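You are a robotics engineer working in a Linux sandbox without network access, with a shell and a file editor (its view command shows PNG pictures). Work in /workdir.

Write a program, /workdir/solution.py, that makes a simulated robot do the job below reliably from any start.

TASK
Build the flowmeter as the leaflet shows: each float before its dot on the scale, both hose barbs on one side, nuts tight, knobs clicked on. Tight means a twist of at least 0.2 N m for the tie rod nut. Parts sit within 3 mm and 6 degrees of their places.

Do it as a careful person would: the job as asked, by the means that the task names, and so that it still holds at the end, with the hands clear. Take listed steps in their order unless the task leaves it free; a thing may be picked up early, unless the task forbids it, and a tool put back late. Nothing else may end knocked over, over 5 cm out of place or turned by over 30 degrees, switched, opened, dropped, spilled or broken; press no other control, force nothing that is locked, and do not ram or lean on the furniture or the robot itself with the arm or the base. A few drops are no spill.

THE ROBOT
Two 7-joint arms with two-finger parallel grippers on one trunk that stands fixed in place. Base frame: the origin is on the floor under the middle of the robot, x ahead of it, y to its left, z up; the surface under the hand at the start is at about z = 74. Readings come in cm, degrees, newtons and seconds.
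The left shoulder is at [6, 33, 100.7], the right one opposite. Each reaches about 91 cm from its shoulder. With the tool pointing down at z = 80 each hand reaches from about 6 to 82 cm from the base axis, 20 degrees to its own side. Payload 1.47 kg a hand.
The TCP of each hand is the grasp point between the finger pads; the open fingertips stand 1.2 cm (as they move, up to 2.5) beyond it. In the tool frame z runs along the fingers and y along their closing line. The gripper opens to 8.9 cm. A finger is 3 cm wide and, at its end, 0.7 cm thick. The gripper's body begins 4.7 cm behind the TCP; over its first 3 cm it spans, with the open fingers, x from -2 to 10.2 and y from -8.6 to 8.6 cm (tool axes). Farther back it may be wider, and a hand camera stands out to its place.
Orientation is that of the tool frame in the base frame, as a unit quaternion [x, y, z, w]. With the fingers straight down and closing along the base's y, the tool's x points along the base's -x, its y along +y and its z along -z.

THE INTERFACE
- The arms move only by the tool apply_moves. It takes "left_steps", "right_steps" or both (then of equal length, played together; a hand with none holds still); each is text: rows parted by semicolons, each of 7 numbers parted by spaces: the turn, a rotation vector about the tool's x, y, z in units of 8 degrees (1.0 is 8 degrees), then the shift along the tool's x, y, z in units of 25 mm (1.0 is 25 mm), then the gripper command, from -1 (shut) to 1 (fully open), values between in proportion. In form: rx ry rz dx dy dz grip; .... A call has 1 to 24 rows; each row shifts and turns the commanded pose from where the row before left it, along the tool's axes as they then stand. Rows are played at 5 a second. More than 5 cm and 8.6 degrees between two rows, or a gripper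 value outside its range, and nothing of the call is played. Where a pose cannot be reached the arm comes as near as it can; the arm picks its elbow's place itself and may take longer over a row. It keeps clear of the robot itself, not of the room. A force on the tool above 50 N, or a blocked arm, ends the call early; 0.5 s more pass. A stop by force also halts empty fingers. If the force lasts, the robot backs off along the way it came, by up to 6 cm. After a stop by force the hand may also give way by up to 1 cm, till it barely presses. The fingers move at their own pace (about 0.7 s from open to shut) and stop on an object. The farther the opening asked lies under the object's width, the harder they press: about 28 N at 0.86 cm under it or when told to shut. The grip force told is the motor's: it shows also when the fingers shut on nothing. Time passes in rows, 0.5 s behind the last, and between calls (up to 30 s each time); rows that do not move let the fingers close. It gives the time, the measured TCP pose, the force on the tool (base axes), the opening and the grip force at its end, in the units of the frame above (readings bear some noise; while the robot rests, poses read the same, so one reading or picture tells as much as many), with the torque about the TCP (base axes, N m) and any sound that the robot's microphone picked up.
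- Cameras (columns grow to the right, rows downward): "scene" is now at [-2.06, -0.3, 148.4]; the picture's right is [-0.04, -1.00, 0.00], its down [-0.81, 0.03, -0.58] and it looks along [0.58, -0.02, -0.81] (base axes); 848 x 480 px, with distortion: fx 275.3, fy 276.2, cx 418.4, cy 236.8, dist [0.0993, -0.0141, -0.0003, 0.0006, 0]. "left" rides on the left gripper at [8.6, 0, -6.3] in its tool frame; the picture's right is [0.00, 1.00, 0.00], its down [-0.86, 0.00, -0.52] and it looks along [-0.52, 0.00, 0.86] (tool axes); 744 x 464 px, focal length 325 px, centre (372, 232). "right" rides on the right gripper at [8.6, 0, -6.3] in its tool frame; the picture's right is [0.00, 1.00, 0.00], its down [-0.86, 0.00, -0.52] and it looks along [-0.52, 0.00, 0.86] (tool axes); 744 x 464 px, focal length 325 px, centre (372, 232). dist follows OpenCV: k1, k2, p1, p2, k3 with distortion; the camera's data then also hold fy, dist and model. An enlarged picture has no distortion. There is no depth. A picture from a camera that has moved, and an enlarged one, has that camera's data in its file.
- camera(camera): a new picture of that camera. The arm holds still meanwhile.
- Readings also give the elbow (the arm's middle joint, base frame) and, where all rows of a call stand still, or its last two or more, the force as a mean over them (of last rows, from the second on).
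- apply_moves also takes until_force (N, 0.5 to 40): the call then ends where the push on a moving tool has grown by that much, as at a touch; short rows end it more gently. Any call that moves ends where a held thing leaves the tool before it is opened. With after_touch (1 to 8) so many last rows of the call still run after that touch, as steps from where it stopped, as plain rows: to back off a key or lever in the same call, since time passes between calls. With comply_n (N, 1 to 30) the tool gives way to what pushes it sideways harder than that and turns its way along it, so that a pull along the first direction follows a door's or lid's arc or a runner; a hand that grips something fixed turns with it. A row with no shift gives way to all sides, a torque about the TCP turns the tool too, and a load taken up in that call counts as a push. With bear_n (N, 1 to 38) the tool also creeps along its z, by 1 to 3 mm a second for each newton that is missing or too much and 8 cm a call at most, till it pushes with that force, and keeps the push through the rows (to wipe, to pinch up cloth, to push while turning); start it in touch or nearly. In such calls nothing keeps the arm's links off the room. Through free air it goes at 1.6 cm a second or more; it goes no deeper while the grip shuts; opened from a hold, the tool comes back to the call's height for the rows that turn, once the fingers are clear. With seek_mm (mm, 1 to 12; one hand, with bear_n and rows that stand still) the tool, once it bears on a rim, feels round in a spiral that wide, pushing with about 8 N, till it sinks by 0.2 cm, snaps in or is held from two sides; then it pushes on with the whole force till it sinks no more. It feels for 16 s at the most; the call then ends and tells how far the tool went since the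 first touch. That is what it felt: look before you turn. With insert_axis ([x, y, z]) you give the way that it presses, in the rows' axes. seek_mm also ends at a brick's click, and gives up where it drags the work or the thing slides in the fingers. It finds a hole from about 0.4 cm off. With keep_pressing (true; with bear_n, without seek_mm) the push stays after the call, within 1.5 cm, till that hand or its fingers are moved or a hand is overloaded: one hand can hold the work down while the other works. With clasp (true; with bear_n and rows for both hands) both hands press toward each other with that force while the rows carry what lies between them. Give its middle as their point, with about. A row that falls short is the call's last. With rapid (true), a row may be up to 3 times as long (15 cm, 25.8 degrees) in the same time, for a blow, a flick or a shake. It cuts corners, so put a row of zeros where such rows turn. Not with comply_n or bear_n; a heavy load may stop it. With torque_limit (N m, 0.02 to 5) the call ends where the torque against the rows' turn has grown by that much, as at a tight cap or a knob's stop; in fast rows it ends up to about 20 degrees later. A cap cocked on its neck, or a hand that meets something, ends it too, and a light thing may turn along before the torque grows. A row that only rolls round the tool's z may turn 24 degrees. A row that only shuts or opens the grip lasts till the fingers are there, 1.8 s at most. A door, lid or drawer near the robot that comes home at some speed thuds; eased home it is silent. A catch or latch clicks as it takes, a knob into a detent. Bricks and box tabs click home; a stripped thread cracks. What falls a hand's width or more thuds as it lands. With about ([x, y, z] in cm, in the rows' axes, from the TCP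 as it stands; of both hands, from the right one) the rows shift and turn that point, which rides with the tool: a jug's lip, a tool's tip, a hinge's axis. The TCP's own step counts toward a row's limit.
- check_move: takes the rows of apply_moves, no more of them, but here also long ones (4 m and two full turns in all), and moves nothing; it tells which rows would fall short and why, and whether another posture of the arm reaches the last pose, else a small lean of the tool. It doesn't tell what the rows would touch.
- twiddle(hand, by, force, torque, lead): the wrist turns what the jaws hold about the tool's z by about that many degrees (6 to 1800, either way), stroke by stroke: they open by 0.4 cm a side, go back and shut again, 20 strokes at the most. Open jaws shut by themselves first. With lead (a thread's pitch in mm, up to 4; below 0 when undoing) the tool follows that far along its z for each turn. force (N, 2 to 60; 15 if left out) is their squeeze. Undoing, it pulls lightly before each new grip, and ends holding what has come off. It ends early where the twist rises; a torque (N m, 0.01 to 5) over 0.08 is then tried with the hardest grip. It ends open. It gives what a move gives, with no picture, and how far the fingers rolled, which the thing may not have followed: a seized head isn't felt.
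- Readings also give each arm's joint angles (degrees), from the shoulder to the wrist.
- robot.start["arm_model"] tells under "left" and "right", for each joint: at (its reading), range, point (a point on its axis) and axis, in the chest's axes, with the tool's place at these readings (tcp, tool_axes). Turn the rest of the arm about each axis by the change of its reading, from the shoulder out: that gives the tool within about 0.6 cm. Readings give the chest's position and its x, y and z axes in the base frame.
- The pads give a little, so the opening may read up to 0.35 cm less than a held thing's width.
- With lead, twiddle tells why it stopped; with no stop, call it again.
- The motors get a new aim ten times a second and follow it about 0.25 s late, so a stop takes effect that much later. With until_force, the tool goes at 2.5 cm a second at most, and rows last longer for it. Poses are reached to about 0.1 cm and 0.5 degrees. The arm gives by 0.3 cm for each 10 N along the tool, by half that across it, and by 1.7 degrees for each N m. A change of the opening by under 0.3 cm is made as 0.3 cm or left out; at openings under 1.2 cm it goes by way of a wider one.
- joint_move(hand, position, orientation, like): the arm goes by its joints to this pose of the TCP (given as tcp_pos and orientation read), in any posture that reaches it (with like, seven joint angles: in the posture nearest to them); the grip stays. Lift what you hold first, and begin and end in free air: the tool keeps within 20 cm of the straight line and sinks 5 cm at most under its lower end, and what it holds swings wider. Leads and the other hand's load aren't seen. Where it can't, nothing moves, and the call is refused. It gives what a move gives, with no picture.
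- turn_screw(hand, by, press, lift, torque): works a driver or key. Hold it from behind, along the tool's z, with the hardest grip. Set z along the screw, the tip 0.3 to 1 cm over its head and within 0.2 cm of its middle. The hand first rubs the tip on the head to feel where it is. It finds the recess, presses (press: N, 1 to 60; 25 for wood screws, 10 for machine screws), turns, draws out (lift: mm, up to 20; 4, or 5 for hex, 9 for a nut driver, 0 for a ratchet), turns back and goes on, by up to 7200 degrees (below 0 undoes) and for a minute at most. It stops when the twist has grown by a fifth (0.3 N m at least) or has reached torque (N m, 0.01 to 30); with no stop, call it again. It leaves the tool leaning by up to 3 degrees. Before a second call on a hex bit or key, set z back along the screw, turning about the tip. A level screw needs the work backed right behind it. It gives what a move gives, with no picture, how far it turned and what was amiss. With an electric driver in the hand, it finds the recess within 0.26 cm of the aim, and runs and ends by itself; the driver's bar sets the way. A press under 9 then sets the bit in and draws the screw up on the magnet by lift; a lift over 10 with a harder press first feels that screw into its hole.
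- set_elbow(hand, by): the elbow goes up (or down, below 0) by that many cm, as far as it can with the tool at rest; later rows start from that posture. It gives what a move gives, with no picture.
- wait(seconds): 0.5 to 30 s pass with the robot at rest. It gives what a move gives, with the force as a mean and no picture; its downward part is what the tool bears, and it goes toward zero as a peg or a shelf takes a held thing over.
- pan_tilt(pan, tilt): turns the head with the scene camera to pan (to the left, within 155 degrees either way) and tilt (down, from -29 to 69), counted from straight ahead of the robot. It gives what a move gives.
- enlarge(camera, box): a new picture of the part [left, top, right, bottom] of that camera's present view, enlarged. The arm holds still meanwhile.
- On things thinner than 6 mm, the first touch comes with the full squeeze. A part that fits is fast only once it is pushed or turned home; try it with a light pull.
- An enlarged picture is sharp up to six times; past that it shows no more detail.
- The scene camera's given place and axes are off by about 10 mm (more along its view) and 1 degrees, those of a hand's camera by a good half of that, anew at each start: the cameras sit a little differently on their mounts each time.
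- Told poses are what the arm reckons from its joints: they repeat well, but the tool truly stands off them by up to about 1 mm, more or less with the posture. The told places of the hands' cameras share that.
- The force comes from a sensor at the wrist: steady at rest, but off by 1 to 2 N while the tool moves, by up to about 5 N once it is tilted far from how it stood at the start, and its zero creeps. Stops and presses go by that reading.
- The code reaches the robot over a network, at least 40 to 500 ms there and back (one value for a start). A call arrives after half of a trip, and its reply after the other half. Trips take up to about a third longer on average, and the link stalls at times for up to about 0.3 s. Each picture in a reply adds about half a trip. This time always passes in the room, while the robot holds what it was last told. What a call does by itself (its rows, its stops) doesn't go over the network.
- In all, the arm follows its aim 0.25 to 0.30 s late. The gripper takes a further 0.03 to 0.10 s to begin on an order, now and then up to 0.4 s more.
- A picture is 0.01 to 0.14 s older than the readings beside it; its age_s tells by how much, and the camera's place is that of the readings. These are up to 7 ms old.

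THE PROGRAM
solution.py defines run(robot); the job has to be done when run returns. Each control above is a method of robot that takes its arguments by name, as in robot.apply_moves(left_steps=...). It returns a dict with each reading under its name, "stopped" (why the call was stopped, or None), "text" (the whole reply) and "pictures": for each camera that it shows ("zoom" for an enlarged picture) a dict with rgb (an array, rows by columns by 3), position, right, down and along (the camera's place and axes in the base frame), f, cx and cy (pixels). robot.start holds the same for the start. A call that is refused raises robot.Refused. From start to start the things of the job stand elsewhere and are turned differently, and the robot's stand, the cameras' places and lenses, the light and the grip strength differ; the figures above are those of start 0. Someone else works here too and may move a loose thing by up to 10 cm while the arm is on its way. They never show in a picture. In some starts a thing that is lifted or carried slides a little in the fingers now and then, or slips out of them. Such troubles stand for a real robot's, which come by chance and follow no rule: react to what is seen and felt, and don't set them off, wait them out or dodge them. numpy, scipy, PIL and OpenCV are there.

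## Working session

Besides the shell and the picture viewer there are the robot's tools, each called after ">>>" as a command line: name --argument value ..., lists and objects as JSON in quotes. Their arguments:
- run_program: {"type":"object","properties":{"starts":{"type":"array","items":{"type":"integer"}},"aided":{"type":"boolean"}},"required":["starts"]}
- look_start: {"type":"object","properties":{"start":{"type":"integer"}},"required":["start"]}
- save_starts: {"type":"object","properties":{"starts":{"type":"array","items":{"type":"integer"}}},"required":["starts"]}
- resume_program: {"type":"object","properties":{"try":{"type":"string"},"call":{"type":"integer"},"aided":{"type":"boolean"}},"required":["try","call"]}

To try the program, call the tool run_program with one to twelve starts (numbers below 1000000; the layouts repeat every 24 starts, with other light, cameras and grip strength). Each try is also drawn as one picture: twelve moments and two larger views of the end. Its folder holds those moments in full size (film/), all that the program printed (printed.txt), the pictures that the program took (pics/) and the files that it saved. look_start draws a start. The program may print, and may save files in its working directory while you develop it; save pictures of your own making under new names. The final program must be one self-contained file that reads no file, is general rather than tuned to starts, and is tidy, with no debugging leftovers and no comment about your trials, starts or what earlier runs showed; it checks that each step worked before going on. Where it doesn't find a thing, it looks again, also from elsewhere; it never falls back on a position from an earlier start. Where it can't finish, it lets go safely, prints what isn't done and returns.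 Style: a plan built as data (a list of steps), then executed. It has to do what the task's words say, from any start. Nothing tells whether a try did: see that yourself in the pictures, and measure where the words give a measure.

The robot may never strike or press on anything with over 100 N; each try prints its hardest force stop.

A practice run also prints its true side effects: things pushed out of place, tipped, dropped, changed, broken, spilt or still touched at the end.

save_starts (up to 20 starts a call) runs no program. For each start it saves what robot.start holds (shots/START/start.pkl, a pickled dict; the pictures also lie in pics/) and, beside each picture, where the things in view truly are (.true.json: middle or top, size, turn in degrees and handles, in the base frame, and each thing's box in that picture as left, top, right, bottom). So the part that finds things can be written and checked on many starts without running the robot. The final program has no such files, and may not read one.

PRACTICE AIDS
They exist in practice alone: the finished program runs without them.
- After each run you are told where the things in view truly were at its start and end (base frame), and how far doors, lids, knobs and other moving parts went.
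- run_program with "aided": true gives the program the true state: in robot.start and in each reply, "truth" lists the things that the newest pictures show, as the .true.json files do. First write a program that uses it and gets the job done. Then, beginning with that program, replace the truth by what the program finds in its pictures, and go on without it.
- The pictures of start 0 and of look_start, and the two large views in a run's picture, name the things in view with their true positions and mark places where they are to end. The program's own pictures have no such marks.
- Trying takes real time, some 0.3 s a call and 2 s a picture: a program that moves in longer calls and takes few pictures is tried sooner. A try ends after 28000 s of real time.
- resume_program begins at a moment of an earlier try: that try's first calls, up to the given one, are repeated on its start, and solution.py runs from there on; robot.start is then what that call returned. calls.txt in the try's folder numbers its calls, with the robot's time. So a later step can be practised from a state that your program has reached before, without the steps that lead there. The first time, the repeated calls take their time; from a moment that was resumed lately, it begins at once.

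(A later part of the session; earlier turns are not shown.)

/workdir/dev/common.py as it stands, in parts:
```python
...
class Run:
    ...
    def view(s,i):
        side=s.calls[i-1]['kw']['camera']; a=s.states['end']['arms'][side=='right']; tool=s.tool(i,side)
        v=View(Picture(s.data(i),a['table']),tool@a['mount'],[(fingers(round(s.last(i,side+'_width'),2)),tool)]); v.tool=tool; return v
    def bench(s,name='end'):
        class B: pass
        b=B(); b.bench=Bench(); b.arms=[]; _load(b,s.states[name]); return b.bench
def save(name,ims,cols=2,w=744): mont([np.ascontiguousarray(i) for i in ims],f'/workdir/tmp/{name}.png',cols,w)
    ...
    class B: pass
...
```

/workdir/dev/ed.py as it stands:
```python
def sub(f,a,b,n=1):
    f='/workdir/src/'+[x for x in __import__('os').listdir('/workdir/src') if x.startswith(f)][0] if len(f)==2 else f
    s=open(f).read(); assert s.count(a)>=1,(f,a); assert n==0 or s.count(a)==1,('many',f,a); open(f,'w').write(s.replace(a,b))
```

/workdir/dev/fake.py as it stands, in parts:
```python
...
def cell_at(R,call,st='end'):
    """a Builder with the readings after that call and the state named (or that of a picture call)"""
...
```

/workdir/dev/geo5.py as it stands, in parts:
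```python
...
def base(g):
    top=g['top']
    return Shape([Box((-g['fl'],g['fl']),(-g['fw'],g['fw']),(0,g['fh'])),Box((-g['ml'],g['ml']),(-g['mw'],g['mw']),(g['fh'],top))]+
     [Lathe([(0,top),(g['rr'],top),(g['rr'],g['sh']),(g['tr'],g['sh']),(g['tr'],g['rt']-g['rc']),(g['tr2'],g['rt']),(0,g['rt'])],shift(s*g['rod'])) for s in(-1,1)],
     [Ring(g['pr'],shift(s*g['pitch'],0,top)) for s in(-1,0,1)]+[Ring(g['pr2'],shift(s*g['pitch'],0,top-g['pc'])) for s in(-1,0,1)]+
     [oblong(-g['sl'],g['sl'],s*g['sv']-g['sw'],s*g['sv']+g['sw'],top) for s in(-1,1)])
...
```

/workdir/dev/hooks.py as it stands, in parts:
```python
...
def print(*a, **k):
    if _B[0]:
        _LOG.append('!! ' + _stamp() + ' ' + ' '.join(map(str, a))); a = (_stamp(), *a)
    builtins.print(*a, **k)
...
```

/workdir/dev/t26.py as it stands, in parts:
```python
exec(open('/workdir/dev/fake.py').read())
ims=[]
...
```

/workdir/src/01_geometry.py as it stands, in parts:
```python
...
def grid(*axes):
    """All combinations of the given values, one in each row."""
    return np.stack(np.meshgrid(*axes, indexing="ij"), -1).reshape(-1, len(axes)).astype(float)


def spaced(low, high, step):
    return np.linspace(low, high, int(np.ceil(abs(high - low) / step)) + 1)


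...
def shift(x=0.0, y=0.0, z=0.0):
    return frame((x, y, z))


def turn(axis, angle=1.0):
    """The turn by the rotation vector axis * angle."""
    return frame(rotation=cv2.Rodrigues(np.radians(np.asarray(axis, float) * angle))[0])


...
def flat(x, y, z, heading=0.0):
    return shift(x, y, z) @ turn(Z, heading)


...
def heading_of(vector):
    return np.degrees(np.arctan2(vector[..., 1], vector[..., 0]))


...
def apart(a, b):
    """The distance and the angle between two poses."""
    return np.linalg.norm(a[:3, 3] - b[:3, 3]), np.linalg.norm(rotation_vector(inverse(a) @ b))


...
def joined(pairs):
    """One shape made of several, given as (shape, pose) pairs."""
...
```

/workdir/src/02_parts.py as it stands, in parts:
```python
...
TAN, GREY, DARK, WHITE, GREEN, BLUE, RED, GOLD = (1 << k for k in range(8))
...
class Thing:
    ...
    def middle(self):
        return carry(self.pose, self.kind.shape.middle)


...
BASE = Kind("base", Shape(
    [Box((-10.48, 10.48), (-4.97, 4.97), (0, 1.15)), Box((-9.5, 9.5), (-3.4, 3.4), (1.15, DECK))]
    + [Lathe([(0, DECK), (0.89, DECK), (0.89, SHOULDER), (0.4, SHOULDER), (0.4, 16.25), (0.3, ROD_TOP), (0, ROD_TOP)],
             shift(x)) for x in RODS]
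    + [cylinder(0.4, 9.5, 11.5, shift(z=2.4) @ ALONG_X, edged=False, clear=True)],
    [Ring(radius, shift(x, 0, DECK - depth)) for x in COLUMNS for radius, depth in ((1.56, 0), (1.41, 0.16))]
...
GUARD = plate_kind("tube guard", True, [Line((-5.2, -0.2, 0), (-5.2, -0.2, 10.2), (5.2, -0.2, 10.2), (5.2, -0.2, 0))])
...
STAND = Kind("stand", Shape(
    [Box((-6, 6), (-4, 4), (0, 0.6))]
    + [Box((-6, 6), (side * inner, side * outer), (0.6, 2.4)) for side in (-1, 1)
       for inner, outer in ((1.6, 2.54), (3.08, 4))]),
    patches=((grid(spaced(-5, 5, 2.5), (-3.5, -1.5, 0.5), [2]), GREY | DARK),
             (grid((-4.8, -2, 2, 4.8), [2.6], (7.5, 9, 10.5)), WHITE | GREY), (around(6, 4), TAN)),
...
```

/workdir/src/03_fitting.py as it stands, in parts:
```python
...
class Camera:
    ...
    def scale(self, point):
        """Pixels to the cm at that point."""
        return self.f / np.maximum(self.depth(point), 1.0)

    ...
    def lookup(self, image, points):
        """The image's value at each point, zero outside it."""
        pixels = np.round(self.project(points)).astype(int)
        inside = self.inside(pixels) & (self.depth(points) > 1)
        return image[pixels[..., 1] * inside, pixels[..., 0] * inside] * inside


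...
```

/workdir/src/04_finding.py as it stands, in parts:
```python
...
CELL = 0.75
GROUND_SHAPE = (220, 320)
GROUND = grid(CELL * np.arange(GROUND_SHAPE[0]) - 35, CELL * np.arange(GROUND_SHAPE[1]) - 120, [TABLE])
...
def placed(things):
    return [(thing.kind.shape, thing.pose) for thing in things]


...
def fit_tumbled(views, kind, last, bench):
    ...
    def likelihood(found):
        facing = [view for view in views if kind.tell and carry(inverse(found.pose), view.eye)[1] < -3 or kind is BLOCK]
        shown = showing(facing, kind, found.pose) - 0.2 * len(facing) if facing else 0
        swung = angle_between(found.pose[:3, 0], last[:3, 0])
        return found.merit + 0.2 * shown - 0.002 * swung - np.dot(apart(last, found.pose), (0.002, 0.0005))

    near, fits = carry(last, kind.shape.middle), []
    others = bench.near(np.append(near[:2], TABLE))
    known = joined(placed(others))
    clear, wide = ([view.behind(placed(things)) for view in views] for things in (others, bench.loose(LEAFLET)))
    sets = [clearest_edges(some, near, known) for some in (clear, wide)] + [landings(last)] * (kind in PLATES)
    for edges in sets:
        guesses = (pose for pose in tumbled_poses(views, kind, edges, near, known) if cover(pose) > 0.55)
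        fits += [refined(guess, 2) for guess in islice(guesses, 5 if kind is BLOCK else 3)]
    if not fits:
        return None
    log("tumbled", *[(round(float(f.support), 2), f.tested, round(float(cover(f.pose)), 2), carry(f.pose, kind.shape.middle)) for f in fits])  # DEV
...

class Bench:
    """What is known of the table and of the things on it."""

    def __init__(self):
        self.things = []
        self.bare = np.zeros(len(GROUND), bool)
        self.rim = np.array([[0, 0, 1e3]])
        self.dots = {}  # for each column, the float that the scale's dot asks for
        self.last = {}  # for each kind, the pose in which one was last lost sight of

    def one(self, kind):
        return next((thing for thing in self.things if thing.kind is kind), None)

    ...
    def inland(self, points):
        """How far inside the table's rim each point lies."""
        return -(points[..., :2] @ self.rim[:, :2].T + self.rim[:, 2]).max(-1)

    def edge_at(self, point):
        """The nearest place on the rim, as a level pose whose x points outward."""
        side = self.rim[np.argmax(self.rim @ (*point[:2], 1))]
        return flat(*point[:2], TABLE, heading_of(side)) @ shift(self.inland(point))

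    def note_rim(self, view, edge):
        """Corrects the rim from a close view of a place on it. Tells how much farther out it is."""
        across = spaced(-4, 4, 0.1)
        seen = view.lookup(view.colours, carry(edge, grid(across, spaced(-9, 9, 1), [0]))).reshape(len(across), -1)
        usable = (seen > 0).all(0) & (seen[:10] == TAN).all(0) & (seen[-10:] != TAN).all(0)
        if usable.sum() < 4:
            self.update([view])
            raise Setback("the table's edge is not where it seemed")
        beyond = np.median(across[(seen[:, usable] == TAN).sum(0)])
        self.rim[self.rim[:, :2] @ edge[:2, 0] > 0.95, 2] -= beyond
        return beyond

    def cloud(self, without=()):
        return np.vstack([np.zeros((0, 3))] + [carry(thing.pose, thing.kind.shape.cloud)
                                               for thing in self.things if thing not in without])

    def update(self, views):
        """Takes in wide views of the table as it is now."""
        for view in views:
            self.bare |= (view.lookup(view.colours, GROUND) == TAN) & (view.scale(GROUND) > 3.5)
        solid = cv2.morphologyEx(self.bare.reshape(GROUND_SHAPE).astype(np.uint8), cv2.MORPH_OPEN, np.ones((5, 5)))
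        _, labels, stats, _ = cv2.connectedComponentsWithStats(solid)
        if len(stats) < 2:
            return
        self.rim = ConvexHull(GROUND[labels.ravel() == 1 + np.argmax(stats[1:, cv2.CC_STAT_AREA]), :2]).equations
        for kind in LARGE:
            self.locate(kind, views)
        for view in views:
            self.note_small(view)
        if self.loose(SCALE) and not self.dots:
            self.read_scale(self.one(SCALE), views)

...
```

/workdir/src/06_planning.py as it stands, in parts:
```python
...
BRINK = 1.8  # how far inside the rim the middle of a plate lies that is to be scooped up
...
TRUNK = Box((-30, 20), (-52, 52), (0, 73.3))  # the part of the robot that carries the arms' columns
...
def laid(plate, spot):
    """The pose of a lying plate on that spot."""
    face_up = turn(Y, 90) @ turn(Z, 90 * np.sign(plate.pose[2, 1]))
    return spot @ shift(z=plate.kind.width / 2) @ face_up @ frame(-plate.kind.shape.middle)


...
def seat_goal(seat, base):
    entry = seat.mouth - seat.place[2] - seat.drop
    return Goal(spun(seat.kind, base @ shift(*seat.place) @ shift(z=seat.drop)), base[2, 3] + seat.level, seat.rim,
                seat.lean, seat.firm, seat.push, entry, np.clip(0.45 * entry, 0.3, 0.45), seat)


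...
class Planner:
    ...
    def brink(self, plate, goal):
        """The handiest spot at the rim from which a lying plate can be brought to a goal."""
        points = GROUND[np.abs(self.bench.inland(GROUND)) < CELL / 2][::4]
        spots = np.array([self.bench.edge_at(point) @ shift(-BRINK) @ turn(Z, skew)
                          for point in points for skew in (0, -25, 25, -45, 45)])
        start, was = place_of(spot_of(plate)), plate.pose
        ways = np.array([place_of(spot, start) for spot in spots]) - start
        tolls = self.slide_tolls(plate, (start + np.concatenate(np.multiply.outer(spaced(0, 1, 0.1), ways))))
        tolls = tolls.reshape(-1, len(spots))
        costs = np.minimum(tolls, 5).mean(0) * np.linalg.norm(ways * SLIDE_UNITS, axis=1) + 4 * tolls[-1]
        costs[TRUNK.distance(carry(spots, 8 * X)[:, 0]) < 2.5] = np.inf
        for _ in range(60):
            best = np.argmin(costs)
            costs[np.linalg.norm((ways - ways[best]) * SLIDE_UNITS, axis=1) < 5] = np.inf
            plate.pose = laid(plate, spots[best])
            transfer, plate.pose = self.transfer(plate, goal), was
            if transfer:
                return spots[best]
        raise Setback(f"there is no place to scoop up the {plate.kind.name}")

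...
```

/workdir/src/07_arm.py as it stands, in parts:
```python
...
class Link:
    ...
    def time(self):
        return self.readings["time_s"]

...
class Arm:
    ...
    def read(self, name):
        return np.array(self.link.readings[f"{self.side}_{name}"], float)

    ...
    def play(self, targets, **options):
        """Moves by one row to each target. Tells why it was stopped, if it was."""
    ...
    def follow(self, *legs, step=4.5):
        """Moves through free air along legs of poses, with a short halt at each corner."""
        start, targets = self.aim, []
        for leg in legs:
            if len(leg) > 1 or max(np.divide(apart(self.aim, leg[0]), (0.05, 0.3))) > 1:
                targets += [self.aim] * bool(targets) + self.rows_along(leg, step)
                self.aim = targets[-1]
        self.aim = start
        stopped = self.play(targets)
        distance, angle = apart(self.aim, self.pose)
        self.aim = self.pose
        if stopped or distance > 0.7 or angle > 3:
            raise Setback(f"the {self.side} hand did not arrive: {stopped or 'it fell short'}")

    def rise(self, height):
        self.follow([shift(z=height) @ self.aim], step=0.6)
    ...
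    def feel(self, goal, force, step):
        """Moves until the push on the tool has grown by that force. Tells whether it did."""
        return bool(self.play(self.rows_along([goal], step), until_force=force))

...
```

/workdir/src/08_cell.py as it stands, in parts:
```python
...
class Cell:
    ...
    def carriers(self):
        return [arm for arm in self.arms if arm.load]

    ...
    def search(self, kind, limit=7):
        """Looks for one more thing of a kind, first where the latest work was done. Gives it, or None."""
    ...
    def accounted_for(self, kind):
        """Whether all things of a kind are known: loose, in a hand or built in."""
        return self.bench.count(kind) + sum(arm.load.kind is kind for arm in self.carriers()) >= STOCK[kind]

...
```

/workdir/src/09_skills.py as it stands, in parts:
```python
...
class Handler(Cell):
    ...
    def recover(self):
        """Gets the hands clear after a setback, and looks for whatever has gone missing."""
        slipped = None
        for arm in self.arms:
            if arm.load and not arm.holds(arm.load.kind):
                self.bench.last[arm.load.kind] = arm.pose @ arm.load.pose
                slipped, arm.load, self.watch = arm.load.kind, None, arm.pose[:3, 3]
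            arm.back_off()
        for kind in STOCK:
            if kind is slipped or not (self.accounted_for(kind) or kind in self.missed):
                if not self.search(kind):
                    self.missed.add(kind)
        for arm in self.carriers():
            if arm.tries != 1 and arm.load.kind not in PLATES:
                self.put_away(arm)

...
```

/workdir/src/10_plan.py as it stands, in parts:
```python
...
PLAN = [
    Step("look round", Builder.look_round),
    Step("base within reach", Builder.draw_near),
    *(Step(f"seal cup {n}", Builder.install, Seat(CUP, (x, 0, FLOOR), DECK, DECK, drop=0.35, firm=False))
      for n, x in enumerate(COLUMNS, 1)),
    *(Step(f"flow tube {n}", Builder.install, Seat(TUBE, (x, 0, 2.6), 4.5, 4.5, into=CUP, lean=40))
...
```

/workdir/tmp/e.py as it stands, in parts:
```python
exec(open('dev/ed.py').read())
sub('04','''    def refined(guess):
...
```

View /workdir/tmp/t22.png

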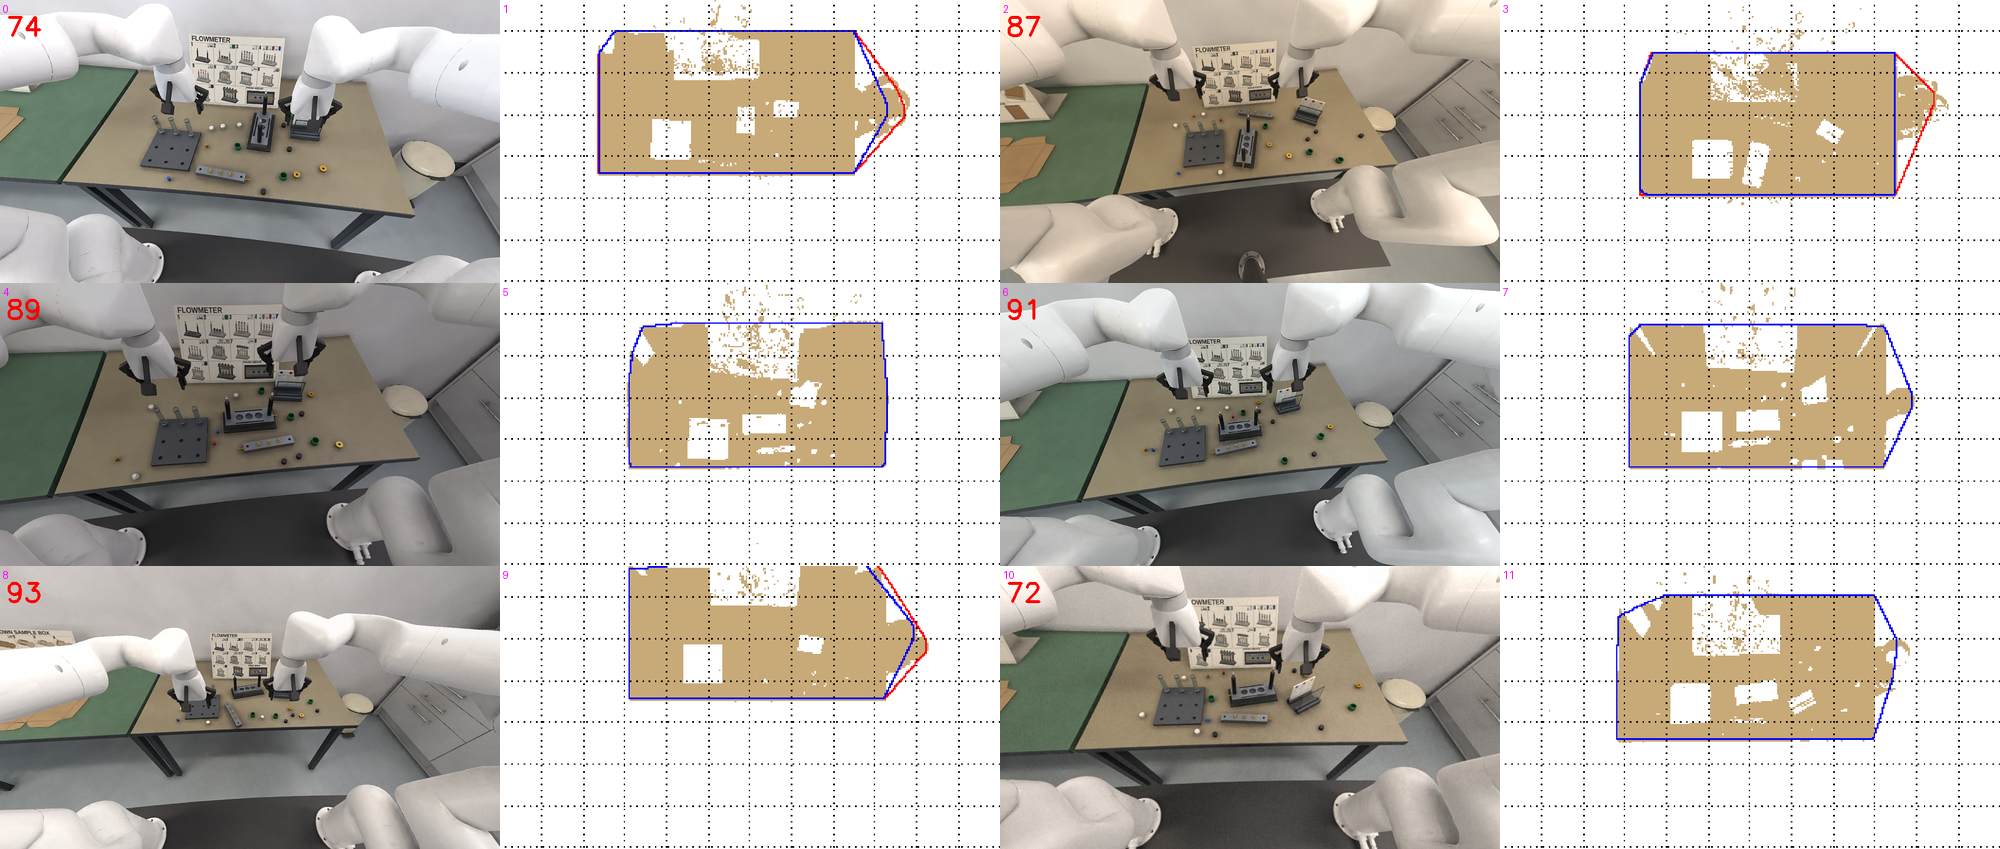

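```bash
cd /workdir; cat > /tmp/e1.py <<'EOF'
exec(open('dev/ed.py').read())
sub('04','known = joined(placed(others))','known = joined(placed(others or bench.things))')
sub('07','''        stopped = self.play(targets)
        distance, angle = apart(self.aim, self.pose)
        self.aim = self.pose
        if stopped or distance > 0.7 or angle > 3:
''','''        stopped = self.play(targets)
        goal, self.aim = self.aim, self.pose
        if not stopped and 0.7 < apart(goal, self.pose)[0] < 4 and np.linalg.norm(self.read("force")) < 8:
            stopped, self.aim = self.feel(goal, 6, 0.3), self.pose
        distance, angle = apart(goal, self.pose)
        if stopped or distance > 0.7 or angle > 3:
''')
sub('09','''            if kind is slipped or not (self.accounted_for(kind) or kind in self.missed):
                if not self.search(kind):
                    self.missed.add(kind)
''','''            if kind is slipped or not (self.accounted_for(kind) or kind in self.missed or self.carriers()):
                self.missed.add(kind)
                with suppress(Setback):
                    if self.search(kind):
                        self.missed.remove(kind)
''')
sub('04','''        self.bare = np.zeros(len(GROUND), bool)
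''','''        self.bare = np.zeros(len(GROUND), bool)
        self.green = np.zeros(len(GROUND), bool)  # where a neighbouring table's mat shows
''')
sub('04','''            self.bare |= (view.lookup(view.colours, GROUND) == TAN) & (view.scale(GROUND) > 3.5)
''','''            seen = view.lookup(view.colours, GROUND) * (view.scale(GROUND) > 3.5)
            self.bare |= seen == TAN
            self.green |= seen == GREEN
''')
sub('04','''        self.rim = ConvexHull(GROUND[labels.ravel() == 1 + np.argmax(stats[1:, cv2.CC_STAT_AREA]), :2]).equations
''','''        self.rim = rim_around(labels == 1 + np.argmax(stats[1:, cv2.CC_STAT_AREA]))
''')
sub('04','''class Bench:
''','''def rim_around(top):
    """The lines around the cells of a table's top. What bulges out of a straight end is no part of the table."""
    border = binary_fill_holes(top) & ~binary_erosion(binary_fill_holes(top))
    points = GROUND[border.ravel(), :2]
    lines = ConvexHull(points).equations
    front = lines[np.argmax((np.abs(points @ lines[:, :2].T + lines[:, 2]) < CELL).sum(0))]
    for outward in np.outer((1, -1), (-front[1], front[0])):
        marks = np.sort(points @ outward)[::-1]
        straight = marks[:-25][marks[:-25] - marks[25:] < CELL]
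        if len(straight) and marks[0] - straight[0] < 30:
            lines = np.vstack([lines, (*outward, -straight[0])])
    return lines


class Bench:
''')
EOF
python /tmp/e1.py; sed -n 1,30p src/01_geometry.py; cat dev/common.py | head -60
```

```text
"""Builds the flowmeter of the leaflet. Lengths are in cm, angles in degrees, forces in N."""
import copy
from contextlib import suppress
from dataclasses import dataclass, replace
from functools import cached_property, lru_cache, partial
from itertools import combinations, islice

import cv2
import numpy as np
from scipy.ndimage import binary_fill_holes, gaussian_filter1d
from scipy.sparse.csgraph import dijkstra
from scipy.spatial import ConvexHull, cKDTree
from scipy.spatial.transform import Rotation


class Setback(Exception):
    """Something did not go as meant. The step may be tried again."""


# ---------------------------------------------------------------- frames and solids

X, Y, Z = np.eye(3)


def unit(v):
    v = np.asarray(v, float)
    return v / np.maximum(np.linalg.norm(v, axis=-1, keepdims=True), 1e-12)


def wrap(angle):
import sys,pickle,glob,json,time,os
sys.path.insert(0,'/workdir')
from mont import mont
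for f in sorted(glob.glob('/workdir/src/[0-9]*.py')):
    exec(compile(open(f).read(),f,'exec'))
exec(compile(open('/workdir/dev/hooks.py').read(),'/workdir/dev/hooks.py','exec')); RESUME=FIRST=LAST=None; SKIP=[]
np.set_printoptions(precision=3,suppress=True,linewidth=160)
def draw(view,items,col=(255,0,255),im=None):
    im=view.picture.rgb.copy() if im is None else im
    for shape,pose in items:
        _,px,n=view.outline(shape,pose,spacing=4)
        for u in px: cv2.circle(im,(int(round(u[0]*16)),int(round(u[1]*16))),10,col,-1,cv2.LINE_AA,4)
    return im
PAL=np.zeros((256,3),np.uint8)
for c,v in ((TAN,(190,160,120)),(GREY,(120,120,130)),(DARK,(30,30,30)),(WHITE,(255,255,255)),(GREEN,(0,200,0)),(BLUE,(0,60,255)),(RED,(255,0,0)),(GOLD,(255,220,0))): PAL[c]=v
PAL[0]=(120,0,120)
def toolpose(st,h): return frame(st[h+'_tcp_pos'],Rotation.from_quat(st[h+'_orientation']).as_matrix())
def shot(n): return pickle.load(open(f'/workdir/shots/{n}/start.pkl','rb'))
def truth(n):
    t=json.load(open(f'/workdir/shots/{n}/pics/000_scene.true.json')); return t['things'] if isinstance(t,dict) else t
def geofit(items,G,x,sp,fixed=(),reaches=(8,6,4,3,3,2.5,2,2),gs=.15):
    """items(x) -> [(view, shapefn, pose)]"""
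    keys=[k for k in G if k not in fixed]; nx=len(x); x=np.array(x,float)
    from scipy.spatial import cKDTree
    for reach in reaches:
        M=[]
        for v,sf,p in items(x):
            s=sf(G);eye=carry(inverse(p),v.eye); step=max(5/v.scale(carry(p,s.middle)),s.radius/100)
            pts,px,n=v.outline(s,p); off,cl=v.nearest_edges(px,n,reach)
            idx=cKDTree(s.edges(eye,step)[0]).query(pts)[1]
            M.append((eye,step,idx,n,(px*n).sum(1)+off,cl,pts))
        def res(x,g=None):
            return np.concatenate([(v.project(carry(p,pts if g is None else sf(g).edges(e,st)[0][idx]))*n).sum(1)-fo for (v,sf,p),(e,st,idx,n,fo,cl,pts) in zip(items(x),M)])
        r=res(x); J=np.column_stack([(res(x+1e-4*e)-r)/1e-4 for e in np.eye(nx)]+[(res(x,{**G,k:G[k]+1e-7})-r)/1e-7 for k in keys]); cl=np.concatenate([m[5] for m in M]); d=np.zeros(J.shape[1])
        P=np.r_[np.array(sp,float)**-2,np.ones(len(keys))/gs**2]
        for _ in range(8):
            W=J.T*cl/(1+((r+J@d)/(.3*reach))**2)**2/4; d=-np.linalg.solve(W@J+np.diag(P),W@r+P*np.r_[x,np.zeros(len(keys))])
        x=x+d[:nx]; G={**G,**{k:G[k]+e for k,e in zip(keys,d[nx:])}}
    print({k:round(float(v),3) for k,v in G.items()},'med',np.median(abs(r)))
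    return G,x
class Run:
    def __init__(s,pre):
        s.dir=sorted(glob.glob('/workdir/runs/'+pre+'*/rec.pkl'))[0][:-8]; s.r=pickle.load(open(s.dir+'/rec.pkl','rb')); s.calls=s.r['calls']; s.states=s.r['states']
        files=[f for f in sorted(glob.glob(s.dir+'/pics/*.png'),key=lambda f:int(os.path.basename(f).split('_')[0])) if not os.path.basename(f).startswith('000_')]
        s.files={}; pcs=[i for i,c in enumerate(s.calls,1) if c['control'] in('camera','enlarge')]
        if len(files)==len(pcs): s.files=dict(zip(pcs,files))
        else:
            sums={int(cv2.imread(f).astype(np.int64).sum()):f for f in files}
            s.files={i:sums.get(list(s.calls[i-1]['reply']['pictures'].values())[0]['sum']) for i in pcs}
    def last(s,i,key):
        for c in s.calls[:i][::-1]:
            if key in c['reply']: return c['reply'][key]
        return s.r['start'][key]
    def data(s,i):
        c=s.calls[i-1]; p=dict(list(c['reply']['pictures'].values())[0]); p['rgb']=cv2.imread(s.files[i])[...,::-1]
        if int(p['rgb'].astype(np.int64).sum())!=p['sum']: print('picture differs',i,s.files[i])
        return p
    def tool(s,i,side): return frame(s.last(i,side+'_tcp_pos'),Rotation.from_quat(s.last(i,side+'_orientation')).as_matrix())
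    def view(s,i):
        side=s.calls[i-1]['kw']['camera']; a=s.states['end']['arms'][side=='right']; tool=s.tool(i,side)
```

```bash
cd /workdir; cat > /tmp/e1.py <<'EOF'
exec(open('dev/ed.py').read())
sub('01','from scipy.ndimage import binary_fill_holes','from scipy.ndimage import binary_erosion, binary_fill_holes')
sub('04','straight = marks[:-25][marks[:-25] - marks[25:] < CELL]','straight = marks[12:-12][marks[:-24] - marks[24:] < CELL]')
EOF
python /tmp/e1.py; cat > dev/t27.py <<'EOF'
exec(open('/workdir/dev/fake.py').read())
ims=[]
for d in sorted(glob.glob('runs/018_*')+glob.glob('runs/032_*')):
    R=Run(os.path.basename(d)); 
    st=R.states['base within reach']; B=Bench(); B.bare=np.unpackbits(st['bare'])[:len(GROUND)]>0
    n=st['calls']
    for i in range(1,n+1):
        if R.calls[i-1]['control']=='camera':
            v=R.view(i); B.green|=(v.lookup(v.colours,GROUND)*(v.scale(GROUND)>3.5))==GREEN
    B.bare|=np.unpackbits(R.states['end']['bare'])[:len(GROUND)]>0
    solid = cv2.morphologyEx(B.bare.reshape(GROUND_SHAPE).astype(np.uint8), cv2.MORPH_OPEN, np.ones((5, 5)))
    _, labels, stats, _ = cv2.connectedComponentsWithStats(solid)
    B.rim=rim_around(labels == 1 + np.argmax(stats[1:, cv2.CC_STAT_AREA]))
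    im=np.full((len(GROUND),3),255,np.uint8); im[B.bare]=(200,170,120); im[B.green]=(0,180,0); im[np.abs(B.inland(GROUND))<0.5]=(0,0,255); im[TRUNK.distance(GROUND-Z)<0]=(90,90,90)
    im=np.ascontiguousarray(im.reshape(*GROUND_SHAPE,3)[::-1,::-1]); cv2.putText(im,d[-3:]+' L%d'%(int(d.split('start')[1])%24),(5,210),0,.6,(255,0,0),1); ims.append(im)
save('t27',ims,6,320)
EOF
python dev/t27.py
```

```text
(no output)
```

View /workdir/tmp/t27.png

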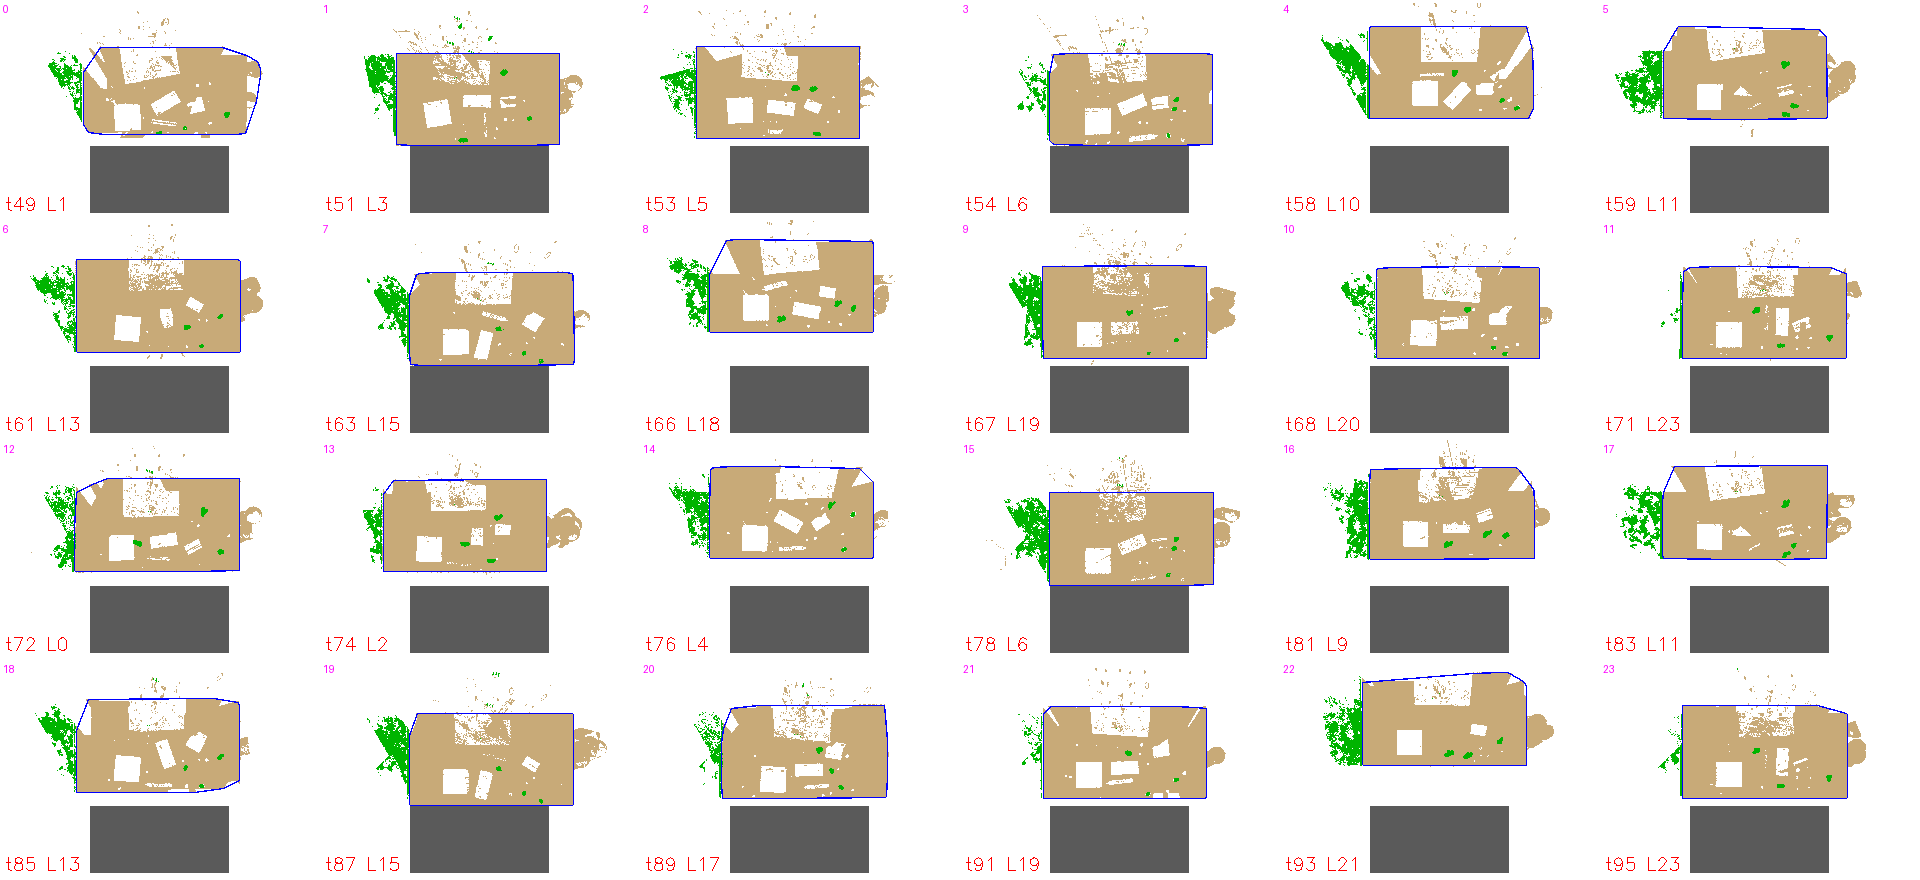

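```bash
cd /workdir; cat > /tmp/e1.py <<'EOF'
exec(open('dev/ed.py').read())
sub('04','''    def note_rim(self, view, edge):''','''    def free_edges(self):
        """Places all along the rim, except on a side where another table adjoins."""
        inland = self.inland(GROUND)
        edges = np.array([self.edge_at(point) for point in GROUND[np.abs(inland) < CELL / 2][::4]])
        mat = GROUND[self.green & (inland < -0.5)]
        return edges[edges[:, :3, 0] @ self.edge_at(np.median(mat, axis=0))[:3, 0] < 0.5] if len(mat) > 30 else edges

    def note_rim(self, view, edge):''')
sub('06','''        points = GROUND[np.abs(self.bench.inland(GROUND)) < CELL / 2][::4]
        spots = np.array([self.bench.edge_at(point) @ shift(-BRINK) @ turn(Z, skew)
                          for point in points for skew in (0, -25, 25, -45, 45)])
''','''        spots = np.array([edge @ shift(-BRINK) @ turn(Z, skew)
                          for edge in self.bench.free_edges() for skew in (0, -25, 25, -45, 45)])
''')
EOF
python /tmp/e1.py; cat > dev/t28.py <<'EOF'
exec(open('/workdir/dev/fake.py').read())
def prepared(d,step='tube guard'):
    R=Run(os.path.basename(d)); st=R.states[step]
    b=cell_at(R,st['calls'],step); B=b.bench
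    for i in range(1,R.states['base within reach']['calls']+1):
        if R.calls[i-1]['control']=='camera':
            v=R.view(i); B.green|=(v.lookup(v.colours,GROUND)*(v.scale(GROUND)>3.5))==GREEN
    solid = cv2.morphologyEx(B.bare.reshape(GROUND_SHAPE).astype(np.uint8), cv2.MORPH_OPEN, np.ones((5, 5)))
    _, labels, stats, _ = cv2.connectedComponentsWithStats(solid)
    B.rim=rim_around(labels == 1 + np.argmax(stats[1:, cv2.CC_STAT_AREA]))
    return R,b
if __name__=='__main__' and len(sys.argv)>1 and sys.argv[1] in '01':
  for d in sorted(glob.glob('runs/018_*')+glob.glob('runs/032_*'))[int(sys.argv[1])::2]:
    R,b=prepared(d); B=b.bench; base=B.one(BASE); g=B.one(GUARD); mid=(base.middle+B.one(STAND).middle)/2
    spots=GROUND[(B.inland(GROUND)>8)]; room=cKDTree(B.cloud()[:,:2]).query(spots[:,:2])[0]; spots=spots[room>8]
    p=spots[np.argmin(np.linalg.norm(spots-mid,axis=1))]
    g.on=None; g.fallen=True; g.pose=turn(X,90); g.pose=laid(g,flat(*p,30))
    seat=[s.seat for s in PLAN if s.name=='tube guard'][0]; t=time.time()
    try: k=b.planner.brink(g,seat_goal(seat,base.pose)); res='%s hdg %.0f'%(k[:2,3].round(0),heading_of(k[:3,0]))
    except Setback as e: res=str(e)
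    print(d[5:],'L%d'%(int(d.split('start')[1])%24),'base',base.middle[:2].round(0),'front',round(GROUND[B.inland(GROUND)>0][:,0].min()),'plate',p[:2].round(0),'->',res,'%.0fs'%(time.time()-t),flush=True)
EOF
(python dev/t28.py 0 > tmp/a0.txt 2>&1 &  python dev/t28.py 1 > tmp/a1.txt 2>&1; wait); cat tmp/a0.txt tmp/a1.txt
```

```text
018_start49 L1 base [52. -4.] front 30 plate [ 65. -19.] -> [ 42. -67.] hdg -109 10s
018_start53 L5 base [49. 13.] front 26 plate [39. -4.] -> [ 31. -43.] hdg -90 25s
018_start58 L10 base [ 57. -13.] front 42 plate [ 74. -23.] -> [ 43. -22.] hdg 135 7s
018_start61 L13 base [52. -6.] front 31 plate [ 44. -20.] -> [ 32. -39.] hdg -135 2s
018_start66 L18 base [60. -4.] front 46 plate [74. -7.] -> [ 47. -16.] hdg 135 4s
018_start68 L20 base [ 52. -12.] front 26 plate [ 67. -39.] -> [ 28. -69.] hdg 155 8s
032_start72 L0 base [53. -3.] front 32 plate [ 58. -37.] -> [ 72. -58.] hdg -135 1s
032_start76 L4 base [55.  7.] front 42 plate [72. -2.] -> [ 43. -19.] hdg 135 1s
032_start81 L9 base [ 61. -13.] front 41 plate [ 74. -18.] -> [42.  4.] hdg 135 9s
032_start85 L13 base [54. -7.] front 31 plate [ 48. -24.] -> [ 34. -38.] hdg -127 5s
032_start89 L17 base [47. -8.] front 26 plate [ 60. -10.] -> [ 35. -64.] hdg -68 8s
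032_start93 L21 base [62. -9.] front 51 plate [ 79. -15.] -> [ 52. -20.] hdg 135 7s
018_start51 L3 base [54.  1.] front 21 plate [ 65. -16.] -> [ 74. -58.] hdg -115 9s
018_start54 L6 base [51. -9.] front 21 plate [ 64. -28.] -> [ 75. -68.] hdg -135 11s
018_start59 L11 base [55. 10.] front 41 plate [60. -5.] -> [ 42. -14.] hdg 136 1s
018_start63 L15 base [36. -3.] front 21 plate [ 44. -21.] -> [ 23. -55.] hdg -134 2s
018_start67 L19 base [49. -4.] front 26 plate [62. -7.] -> [ 28. -56.] hdg -155 9s
018_start71 L23 base [ 54. -17.] front 26 plate [ 64. -31.] -> [ 68. -63.] hdg -135 9s
032_start74 L2 base [53.  2.] front 32 plate [ 74. -14.] -> [ 81. -48.] hdg -135 10s
032_start78 L6 base [51. -9.] front 21 plate [ 64. -28.] -> [ 68. -69.] hdg -135 13s
032_start83 L11 base [55. 10.] front 41 plate [60. -5.] -> [ 42. -14.] hdg 135 1s
032_start87 L15 base [35. -3.] front 21 plate [ 44. -21.] -> [ 22. -55.] hdg 180 2s
032_start91 L19 base [48. -5.] front 26 plate [62. -7.] -> [ 28. -56.] hdg -155 9s
Traceback (most recent call last):
  File "/workdir/dev/t28.py", line 14, in <module>
    R,b=prepared(d); B=b.bench; base=B.one(BASE); g=B.one(GUARD); mid=(base.middle+B.one(STAND).middle)/2
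        ~~~~~~~~^^^
  File "/workdir/dev/t28.py", line 3, in prepared
    R=Run(os.path.basename(d)); st=R.states[step]
                                   ~~~~~~~~^^^^^^
KeyError: 'tube guard'
```

```bash
cd /workdir; python - <<'EOF'
exec(open('dev/ed.py').read())
sub('04','grid(across, spaced(-9, 9, 1), [0])','grid(across, spaced(-15, 15, 1), [0])')
EOF
f(){ grep -v 'tumbled\|stops so far\|locate\|trued\|refit\|route' runs/032_start$1/log.txt | sed -n "/== $2/,/RESULT $2/p" | cut -c1-190 | head -$3; }; echo 85; f 85 'tube guard' 45; echo 78;  f 78 'tube guard' 25; f 78 'scale plate' 25
```

```text
85
== tube guard  call 233  t 479 cpu 115
   [238 494s] plan right tube guard cost 2.9 lean 0/0 pick [ 64.37 -23.21  85.68] hdg 60/20 hold [-1.9   0.   11.02] to [55.07 -3.11 87.2 ]
   [244 502s] grip tube guard 0.38 25.8 [0.5 0.  0.4]
!! [246 507s] DROP tube guard share 0.61 at [46.26 -0.49  1.54] in base [ 5.4  -8.22  1.53]
!! [248 514s] tube guard: the held thing left the tool
   [253 526s]   square [ 1.31 -0.55  1.27] [ 0.3 -0.2  0.8]
   [257 536s]   lead-in found no end [-1.59 -0.   -0.47]
   [266 552s]   square [ 1.23 -0.57 -0.02] [ 0.4 -0.3  0.5]
   [271 563s]   lead-in found no end [-1.72  0.03 -0.4 ]
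   [277 578s]   square [ 1.15 -0.45 -0.01] [ 0.3 -0.4  0.9]
   [281 587s]   lead-in [-1.47  0.04 -0.49] -1.0 [-0.5 -0.4 -0.5] [0.01 0.14 0.01]
   [282 592s]   levelling stopped [-1.48 -0.02  0.08]
   [289 607s]   square [ 1.17 -0.55 -0.02] [ 0.1 -0.4  0.9]
   [296 618s]   lead-in found no end [-1.6  -0.   -0.45]
   [302 632s]   square [ 1.18 -0.48  0.05] [ 0.5 -0.2  0.3]
   [307 637s]   lead-in stopped [ 1.31 -0.02 -0.03]
   [316 652s]   square [ 1.2  -0.53 -0.  ] [ 0.4 -0.3  0.7]
   [323 664s]   lead-in found no end [-1.58  0.04 -0.43]
   [330 680s]   square [ 1.34 -0.49 -0.04] [ 0.4 -0.2  0.4]
   [336 691s]   lead-in [-1.32 -0.01 -0.43] -1.0 [ 0.  -0.2 -0.3] [0.01 0.05 0.01]
   [338 698s]   felt [1.34 0.46 0.89] [-0.3 -0.4  1.5]
!! [339 699s] tube guard: the tube guard does not go in
   [347 714s]   square [ 1.31 -0.49  0.1 ] [ 0.5 -0.1  0.2]
   [351 724s]   lead-in found no end [-1.64  0.04 -0.48]
   [357 739s]   square [ 1.23 -0.57 -0.  ] [ 0.6 -0.2  0.2]
   [361 748s]   lead-in found no end [-1.67 -0.04 -0.43]
   [367 763s]   square [ 1.21 -0.59  0.06] [ 0.7 -0.2  0. ]
   [374 775s]   lead-in [-0.84 -0.   -0.51] -1.0 [-1.  -0.6 -0.4] [-0.02  0.24  0.  ]
   [375 779s]   levelling stopped [-0.91  0.03 -0.09]
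   [383 795s]   square [ 1.18 -0.51  0.01] [ 1.  -0.2  0.3]
   [390 806s]   lead-in [-1.   -0.04 -0.47] -1.0 [-0.7 -0.3 -0.5] [-0.03  0.27  0.  ]
   [391 811s]   levelling stopped [-1.09 -0.02 -0.04]
   [398 825s]   square [ 1.22 -0.53 -0.01] [0.5 0.1 0.3]
   [403 830s]   lead-in stopped [ 1.34 -0.04 -0.02]
   [410 845s]   square [ 1.22 -0.55  0.08] [ 0.8 -0.3  0.2]
   [414 854s]   lead-in [-1.26  0.   -0.44] -1.0 [-0.4 -0.6 -0.1] [ 0.02  0.17 -0.01]
   [415 859s]   levelling stopped [-1.34 -0.06 -0.04]
   [421 874s]   square [ 1.19 -0.46 -0.07] [ 0.6 -0.1  0.1]
   [426 883s]   lead-in [-0.82  0.04 -0.54] -1.0 [-0.4 -0.5 -0.4] [ 0.01  0.27 -0.01]
   [428 889s]   felt [0.92 0.3  0.77] [-0.2 -0.4  0.7]
!! [429 891s] tube guard: the tube guard does not go in
   [437 907s]   square [ 1.17 -0.54 -0.21] [ 0.8 -0.1  0.4]
   [441 916s]   lead-in [-1.07 -0.02 -0.51] -1.0 [ 0.  -0.4 -0.4] [0.04 0.1  0.  ]
   [442 920s]   levelling stopped [-1.13 -0.04 -0.03]
   [450 937s]   square [ 1.26 -0.55 -0.01] [0.6 0.1 0.7]
78
== tube guard  call 248  t 515 cpu 123
   [251 522s] plan right tube guard cost 3.1 lean 0/0 pick [ 48.7  -28.55  85.66] hdg 98/-67 hold [-1.9   0.   11.02] to [ 54.4  -10.2   87.26]
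   [255 529s] grip tube guard 0.4 26.0 [ 0.3 -0.4 -0.1]
!! [257 534s] DROP tube guard share 0.94 at [53.63 -8.49  5.84] in base [-0.01 -2.69  5.8 ]
!! [259 540s] tube guard: the held thing left the tool
   [265 547s] trace tube guard sup 0.74/184 [ 52.88 -14.18  74.12] (77, 113) TRUTH [([53.4, -8.1, 82.2], 7)]
   [267 561s] trace tube guard sup 0.62/484 [53.4  -8.1  81.39] (7, 113) TRUTH [([53.4, -8.1, 82.2], 7)]
   [270 582s] trace tube guard sup 0.71/667 [53.66 -8.03 82.11] (8, 113) TRUTH [([53.4, -8.1, 82.2], 7)]
   [274 615s] trace tube guard sup 0.70/640 [53.41 -8.06 81.88] (7, 113) TRUTH [([53.4, -8.1, 82.2], 7)]
   [276 643s] trace tube guard sup 0.82/656 [53.39 -8.04 82.1 ] (7, 113) TRUTH [([53.4, -8.1, 82.2], 7)]
   [276 643s] drag tube guard right 0.0 [54.78 -9.95 90.25] rot [-109.6  142.8    0. ] [59.63 -7.15 90.25] rot [-109.6  142.8    0. ]
!! [280 686s] tube guard: there was no way to take the tube guard as it lay
   [288 702s] trace tube guard sup 0.63/249 [55.33 -8.61 78.96] (14, 115) TRUTH [([53.6, -8.0, 82.2], 8)]
   [291 721s] trace tube guard sup 0.79/432 [53.63 -7.84 82.06] (8, 113) TRUTH [([53.6, -8.0, 82.2], 8)]
   [295 754s] trace tube guard sup 0.79/502 [53.6  -7.84 82.05] (8, 113) TRUTH [([53.6, -8.0, 82.2], 8)]
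   [295 754s] drag tube guard right 0.0 [55.35 -9.88 90.22] rot [173.9  46.6  -0. ] [60.2  -7.08 90.22] rot [173.9  46.6  -0. ]
!! [299 799s] tube guard: there was no way to take the tube guard as it lay
   [306 811s] trace tube guard sup 0.62/417 [66.85 -4.76 79.84] (0, 96) TRUTH [([53.8, -8.4, 81.5], 3)]
   [308 832s] trace tube guard sup 0.70/557 [67.17 15.9  79.07] (30, 96) TRUTH [([53.8, -8.4, 81.5], 3)]
   [310 854s] trace tube guard sup 0.69/680 [67.17 15.82 79.06] (30, 96) TRUTH [([53.8, -8.4, 81.5], 3)]
   [310 854s] drag tube guard left 0.0 [68.5  15.93 86.13] rot [-21.6 163.7   2.8] [62.9  15.93 86.13] rot [-21.6 163.7   2.8]
!! [318 902s] tube guard: there was no way to take the tube guard as it lay
   [324 910s] trace tube guard sup 0.71/474 [67.93 15.93 80.04] (30, 93) TRUTH [([53.8, -8.4, 81.5], 3)]
   [326 928s] trace tube guard sup 0.58/503 [67.16 15.74 78.21] (27, 96) TRUTH [([53.8, -8.4, 81.5], 3)]
   [328 949s] trace tube guard sup 0.65/581 [67.09 15.72 78.16] (28, 96) TRUTH [([53.8, -8.4, 81.5], 3)]
== scale plate  call 418  t 1458 cpu 738
   [421 1465s] plan right scale plate cost 3.0 lean 0/0 pick [ 54.87 -31.61  85.57] hdg -82/113 hold [-1.9  -0.   11.02] to [48.03 -8.93 87.27]
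   [424 1472s] grip scale plate 0.4 25.3 [ 0.4  0.2 -0.8]
!! [426 1479s] DROP scale plate share 0.75 at [ 43.13 -16.43   1.52] in base [-3.08 10.09  1.44]
!! [428 1486s] scale plate: the held thing left the tool
   [455 1583s]   square [-1.3   0.56  0.1 ] [ 0.6  0.3 -0.3]
   [459 1587s]   lead-in stopped [-1.3   0.04  0.02]
   [465 1599s]   square [-1.3   0.54  1.41] [ 0.4  0.3 -0.5]
   [471 1610s]   lead-in found no end [ 1.59  0.03 -0.38]
   [481 1629s]   square [-1.29  0.55 -0.  ] [ 0.4  0.5 -0.5]
   [488 1641s]   lead-in [ 1.36  0.07 -0.46] 1.0 [ 1.2 -1.4 -0.9] [-0.24 -0.03 -0.03]
   [490 1648s]   felt [-0.59  1.26  0.83] [ 0.7 -1.   0.9]
   [492 1650s]   felt [-0.54  1.25  0.84] [0.2 0.5 1.3]
   [500 1665s]   square [-1.33  0.53  0.26] [ 0.4  0.4 -0.3]
   [503 1668s]   lead-in stopped [-1.34 -0.01 -0.04]
   [512 1685s]   square [-1.25  0.48 -0.04] [ 0.7  0.4 -0.2]
   [517 1695s]   lead-in found no end [ 1.59  0.01 -0.44]
   [525 1715s]   square [-1.32  0.59  0.08] [ 0.7  0.5 -0.2]
   [530 1725s]   lead-in found no end [ 1.56  0.03 -0.44]
   [537 1742s]   square [-1.29  0.56 -0.01] [ 0.4  0.8 -0.3]
   [542 1752s]   lead-in [ 1.32 -0.02 -0.44] 1.0 [ 0.9 -1.  -0.4] [-0.18  0.06 -0.02]
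   [544 1759s]   felt [-0.55  1.26  0.86] [-0.2 -0.2  1.1]
!! [545 1761s] scale plate: the scale plate does not go in
   [551 1774s]   square [-1.21  0.46  0.31] [ 0.8  0.2 -0.3]
   [555 1783s]   lead-in found no end [ 1.65  0.01 -0.45]
```

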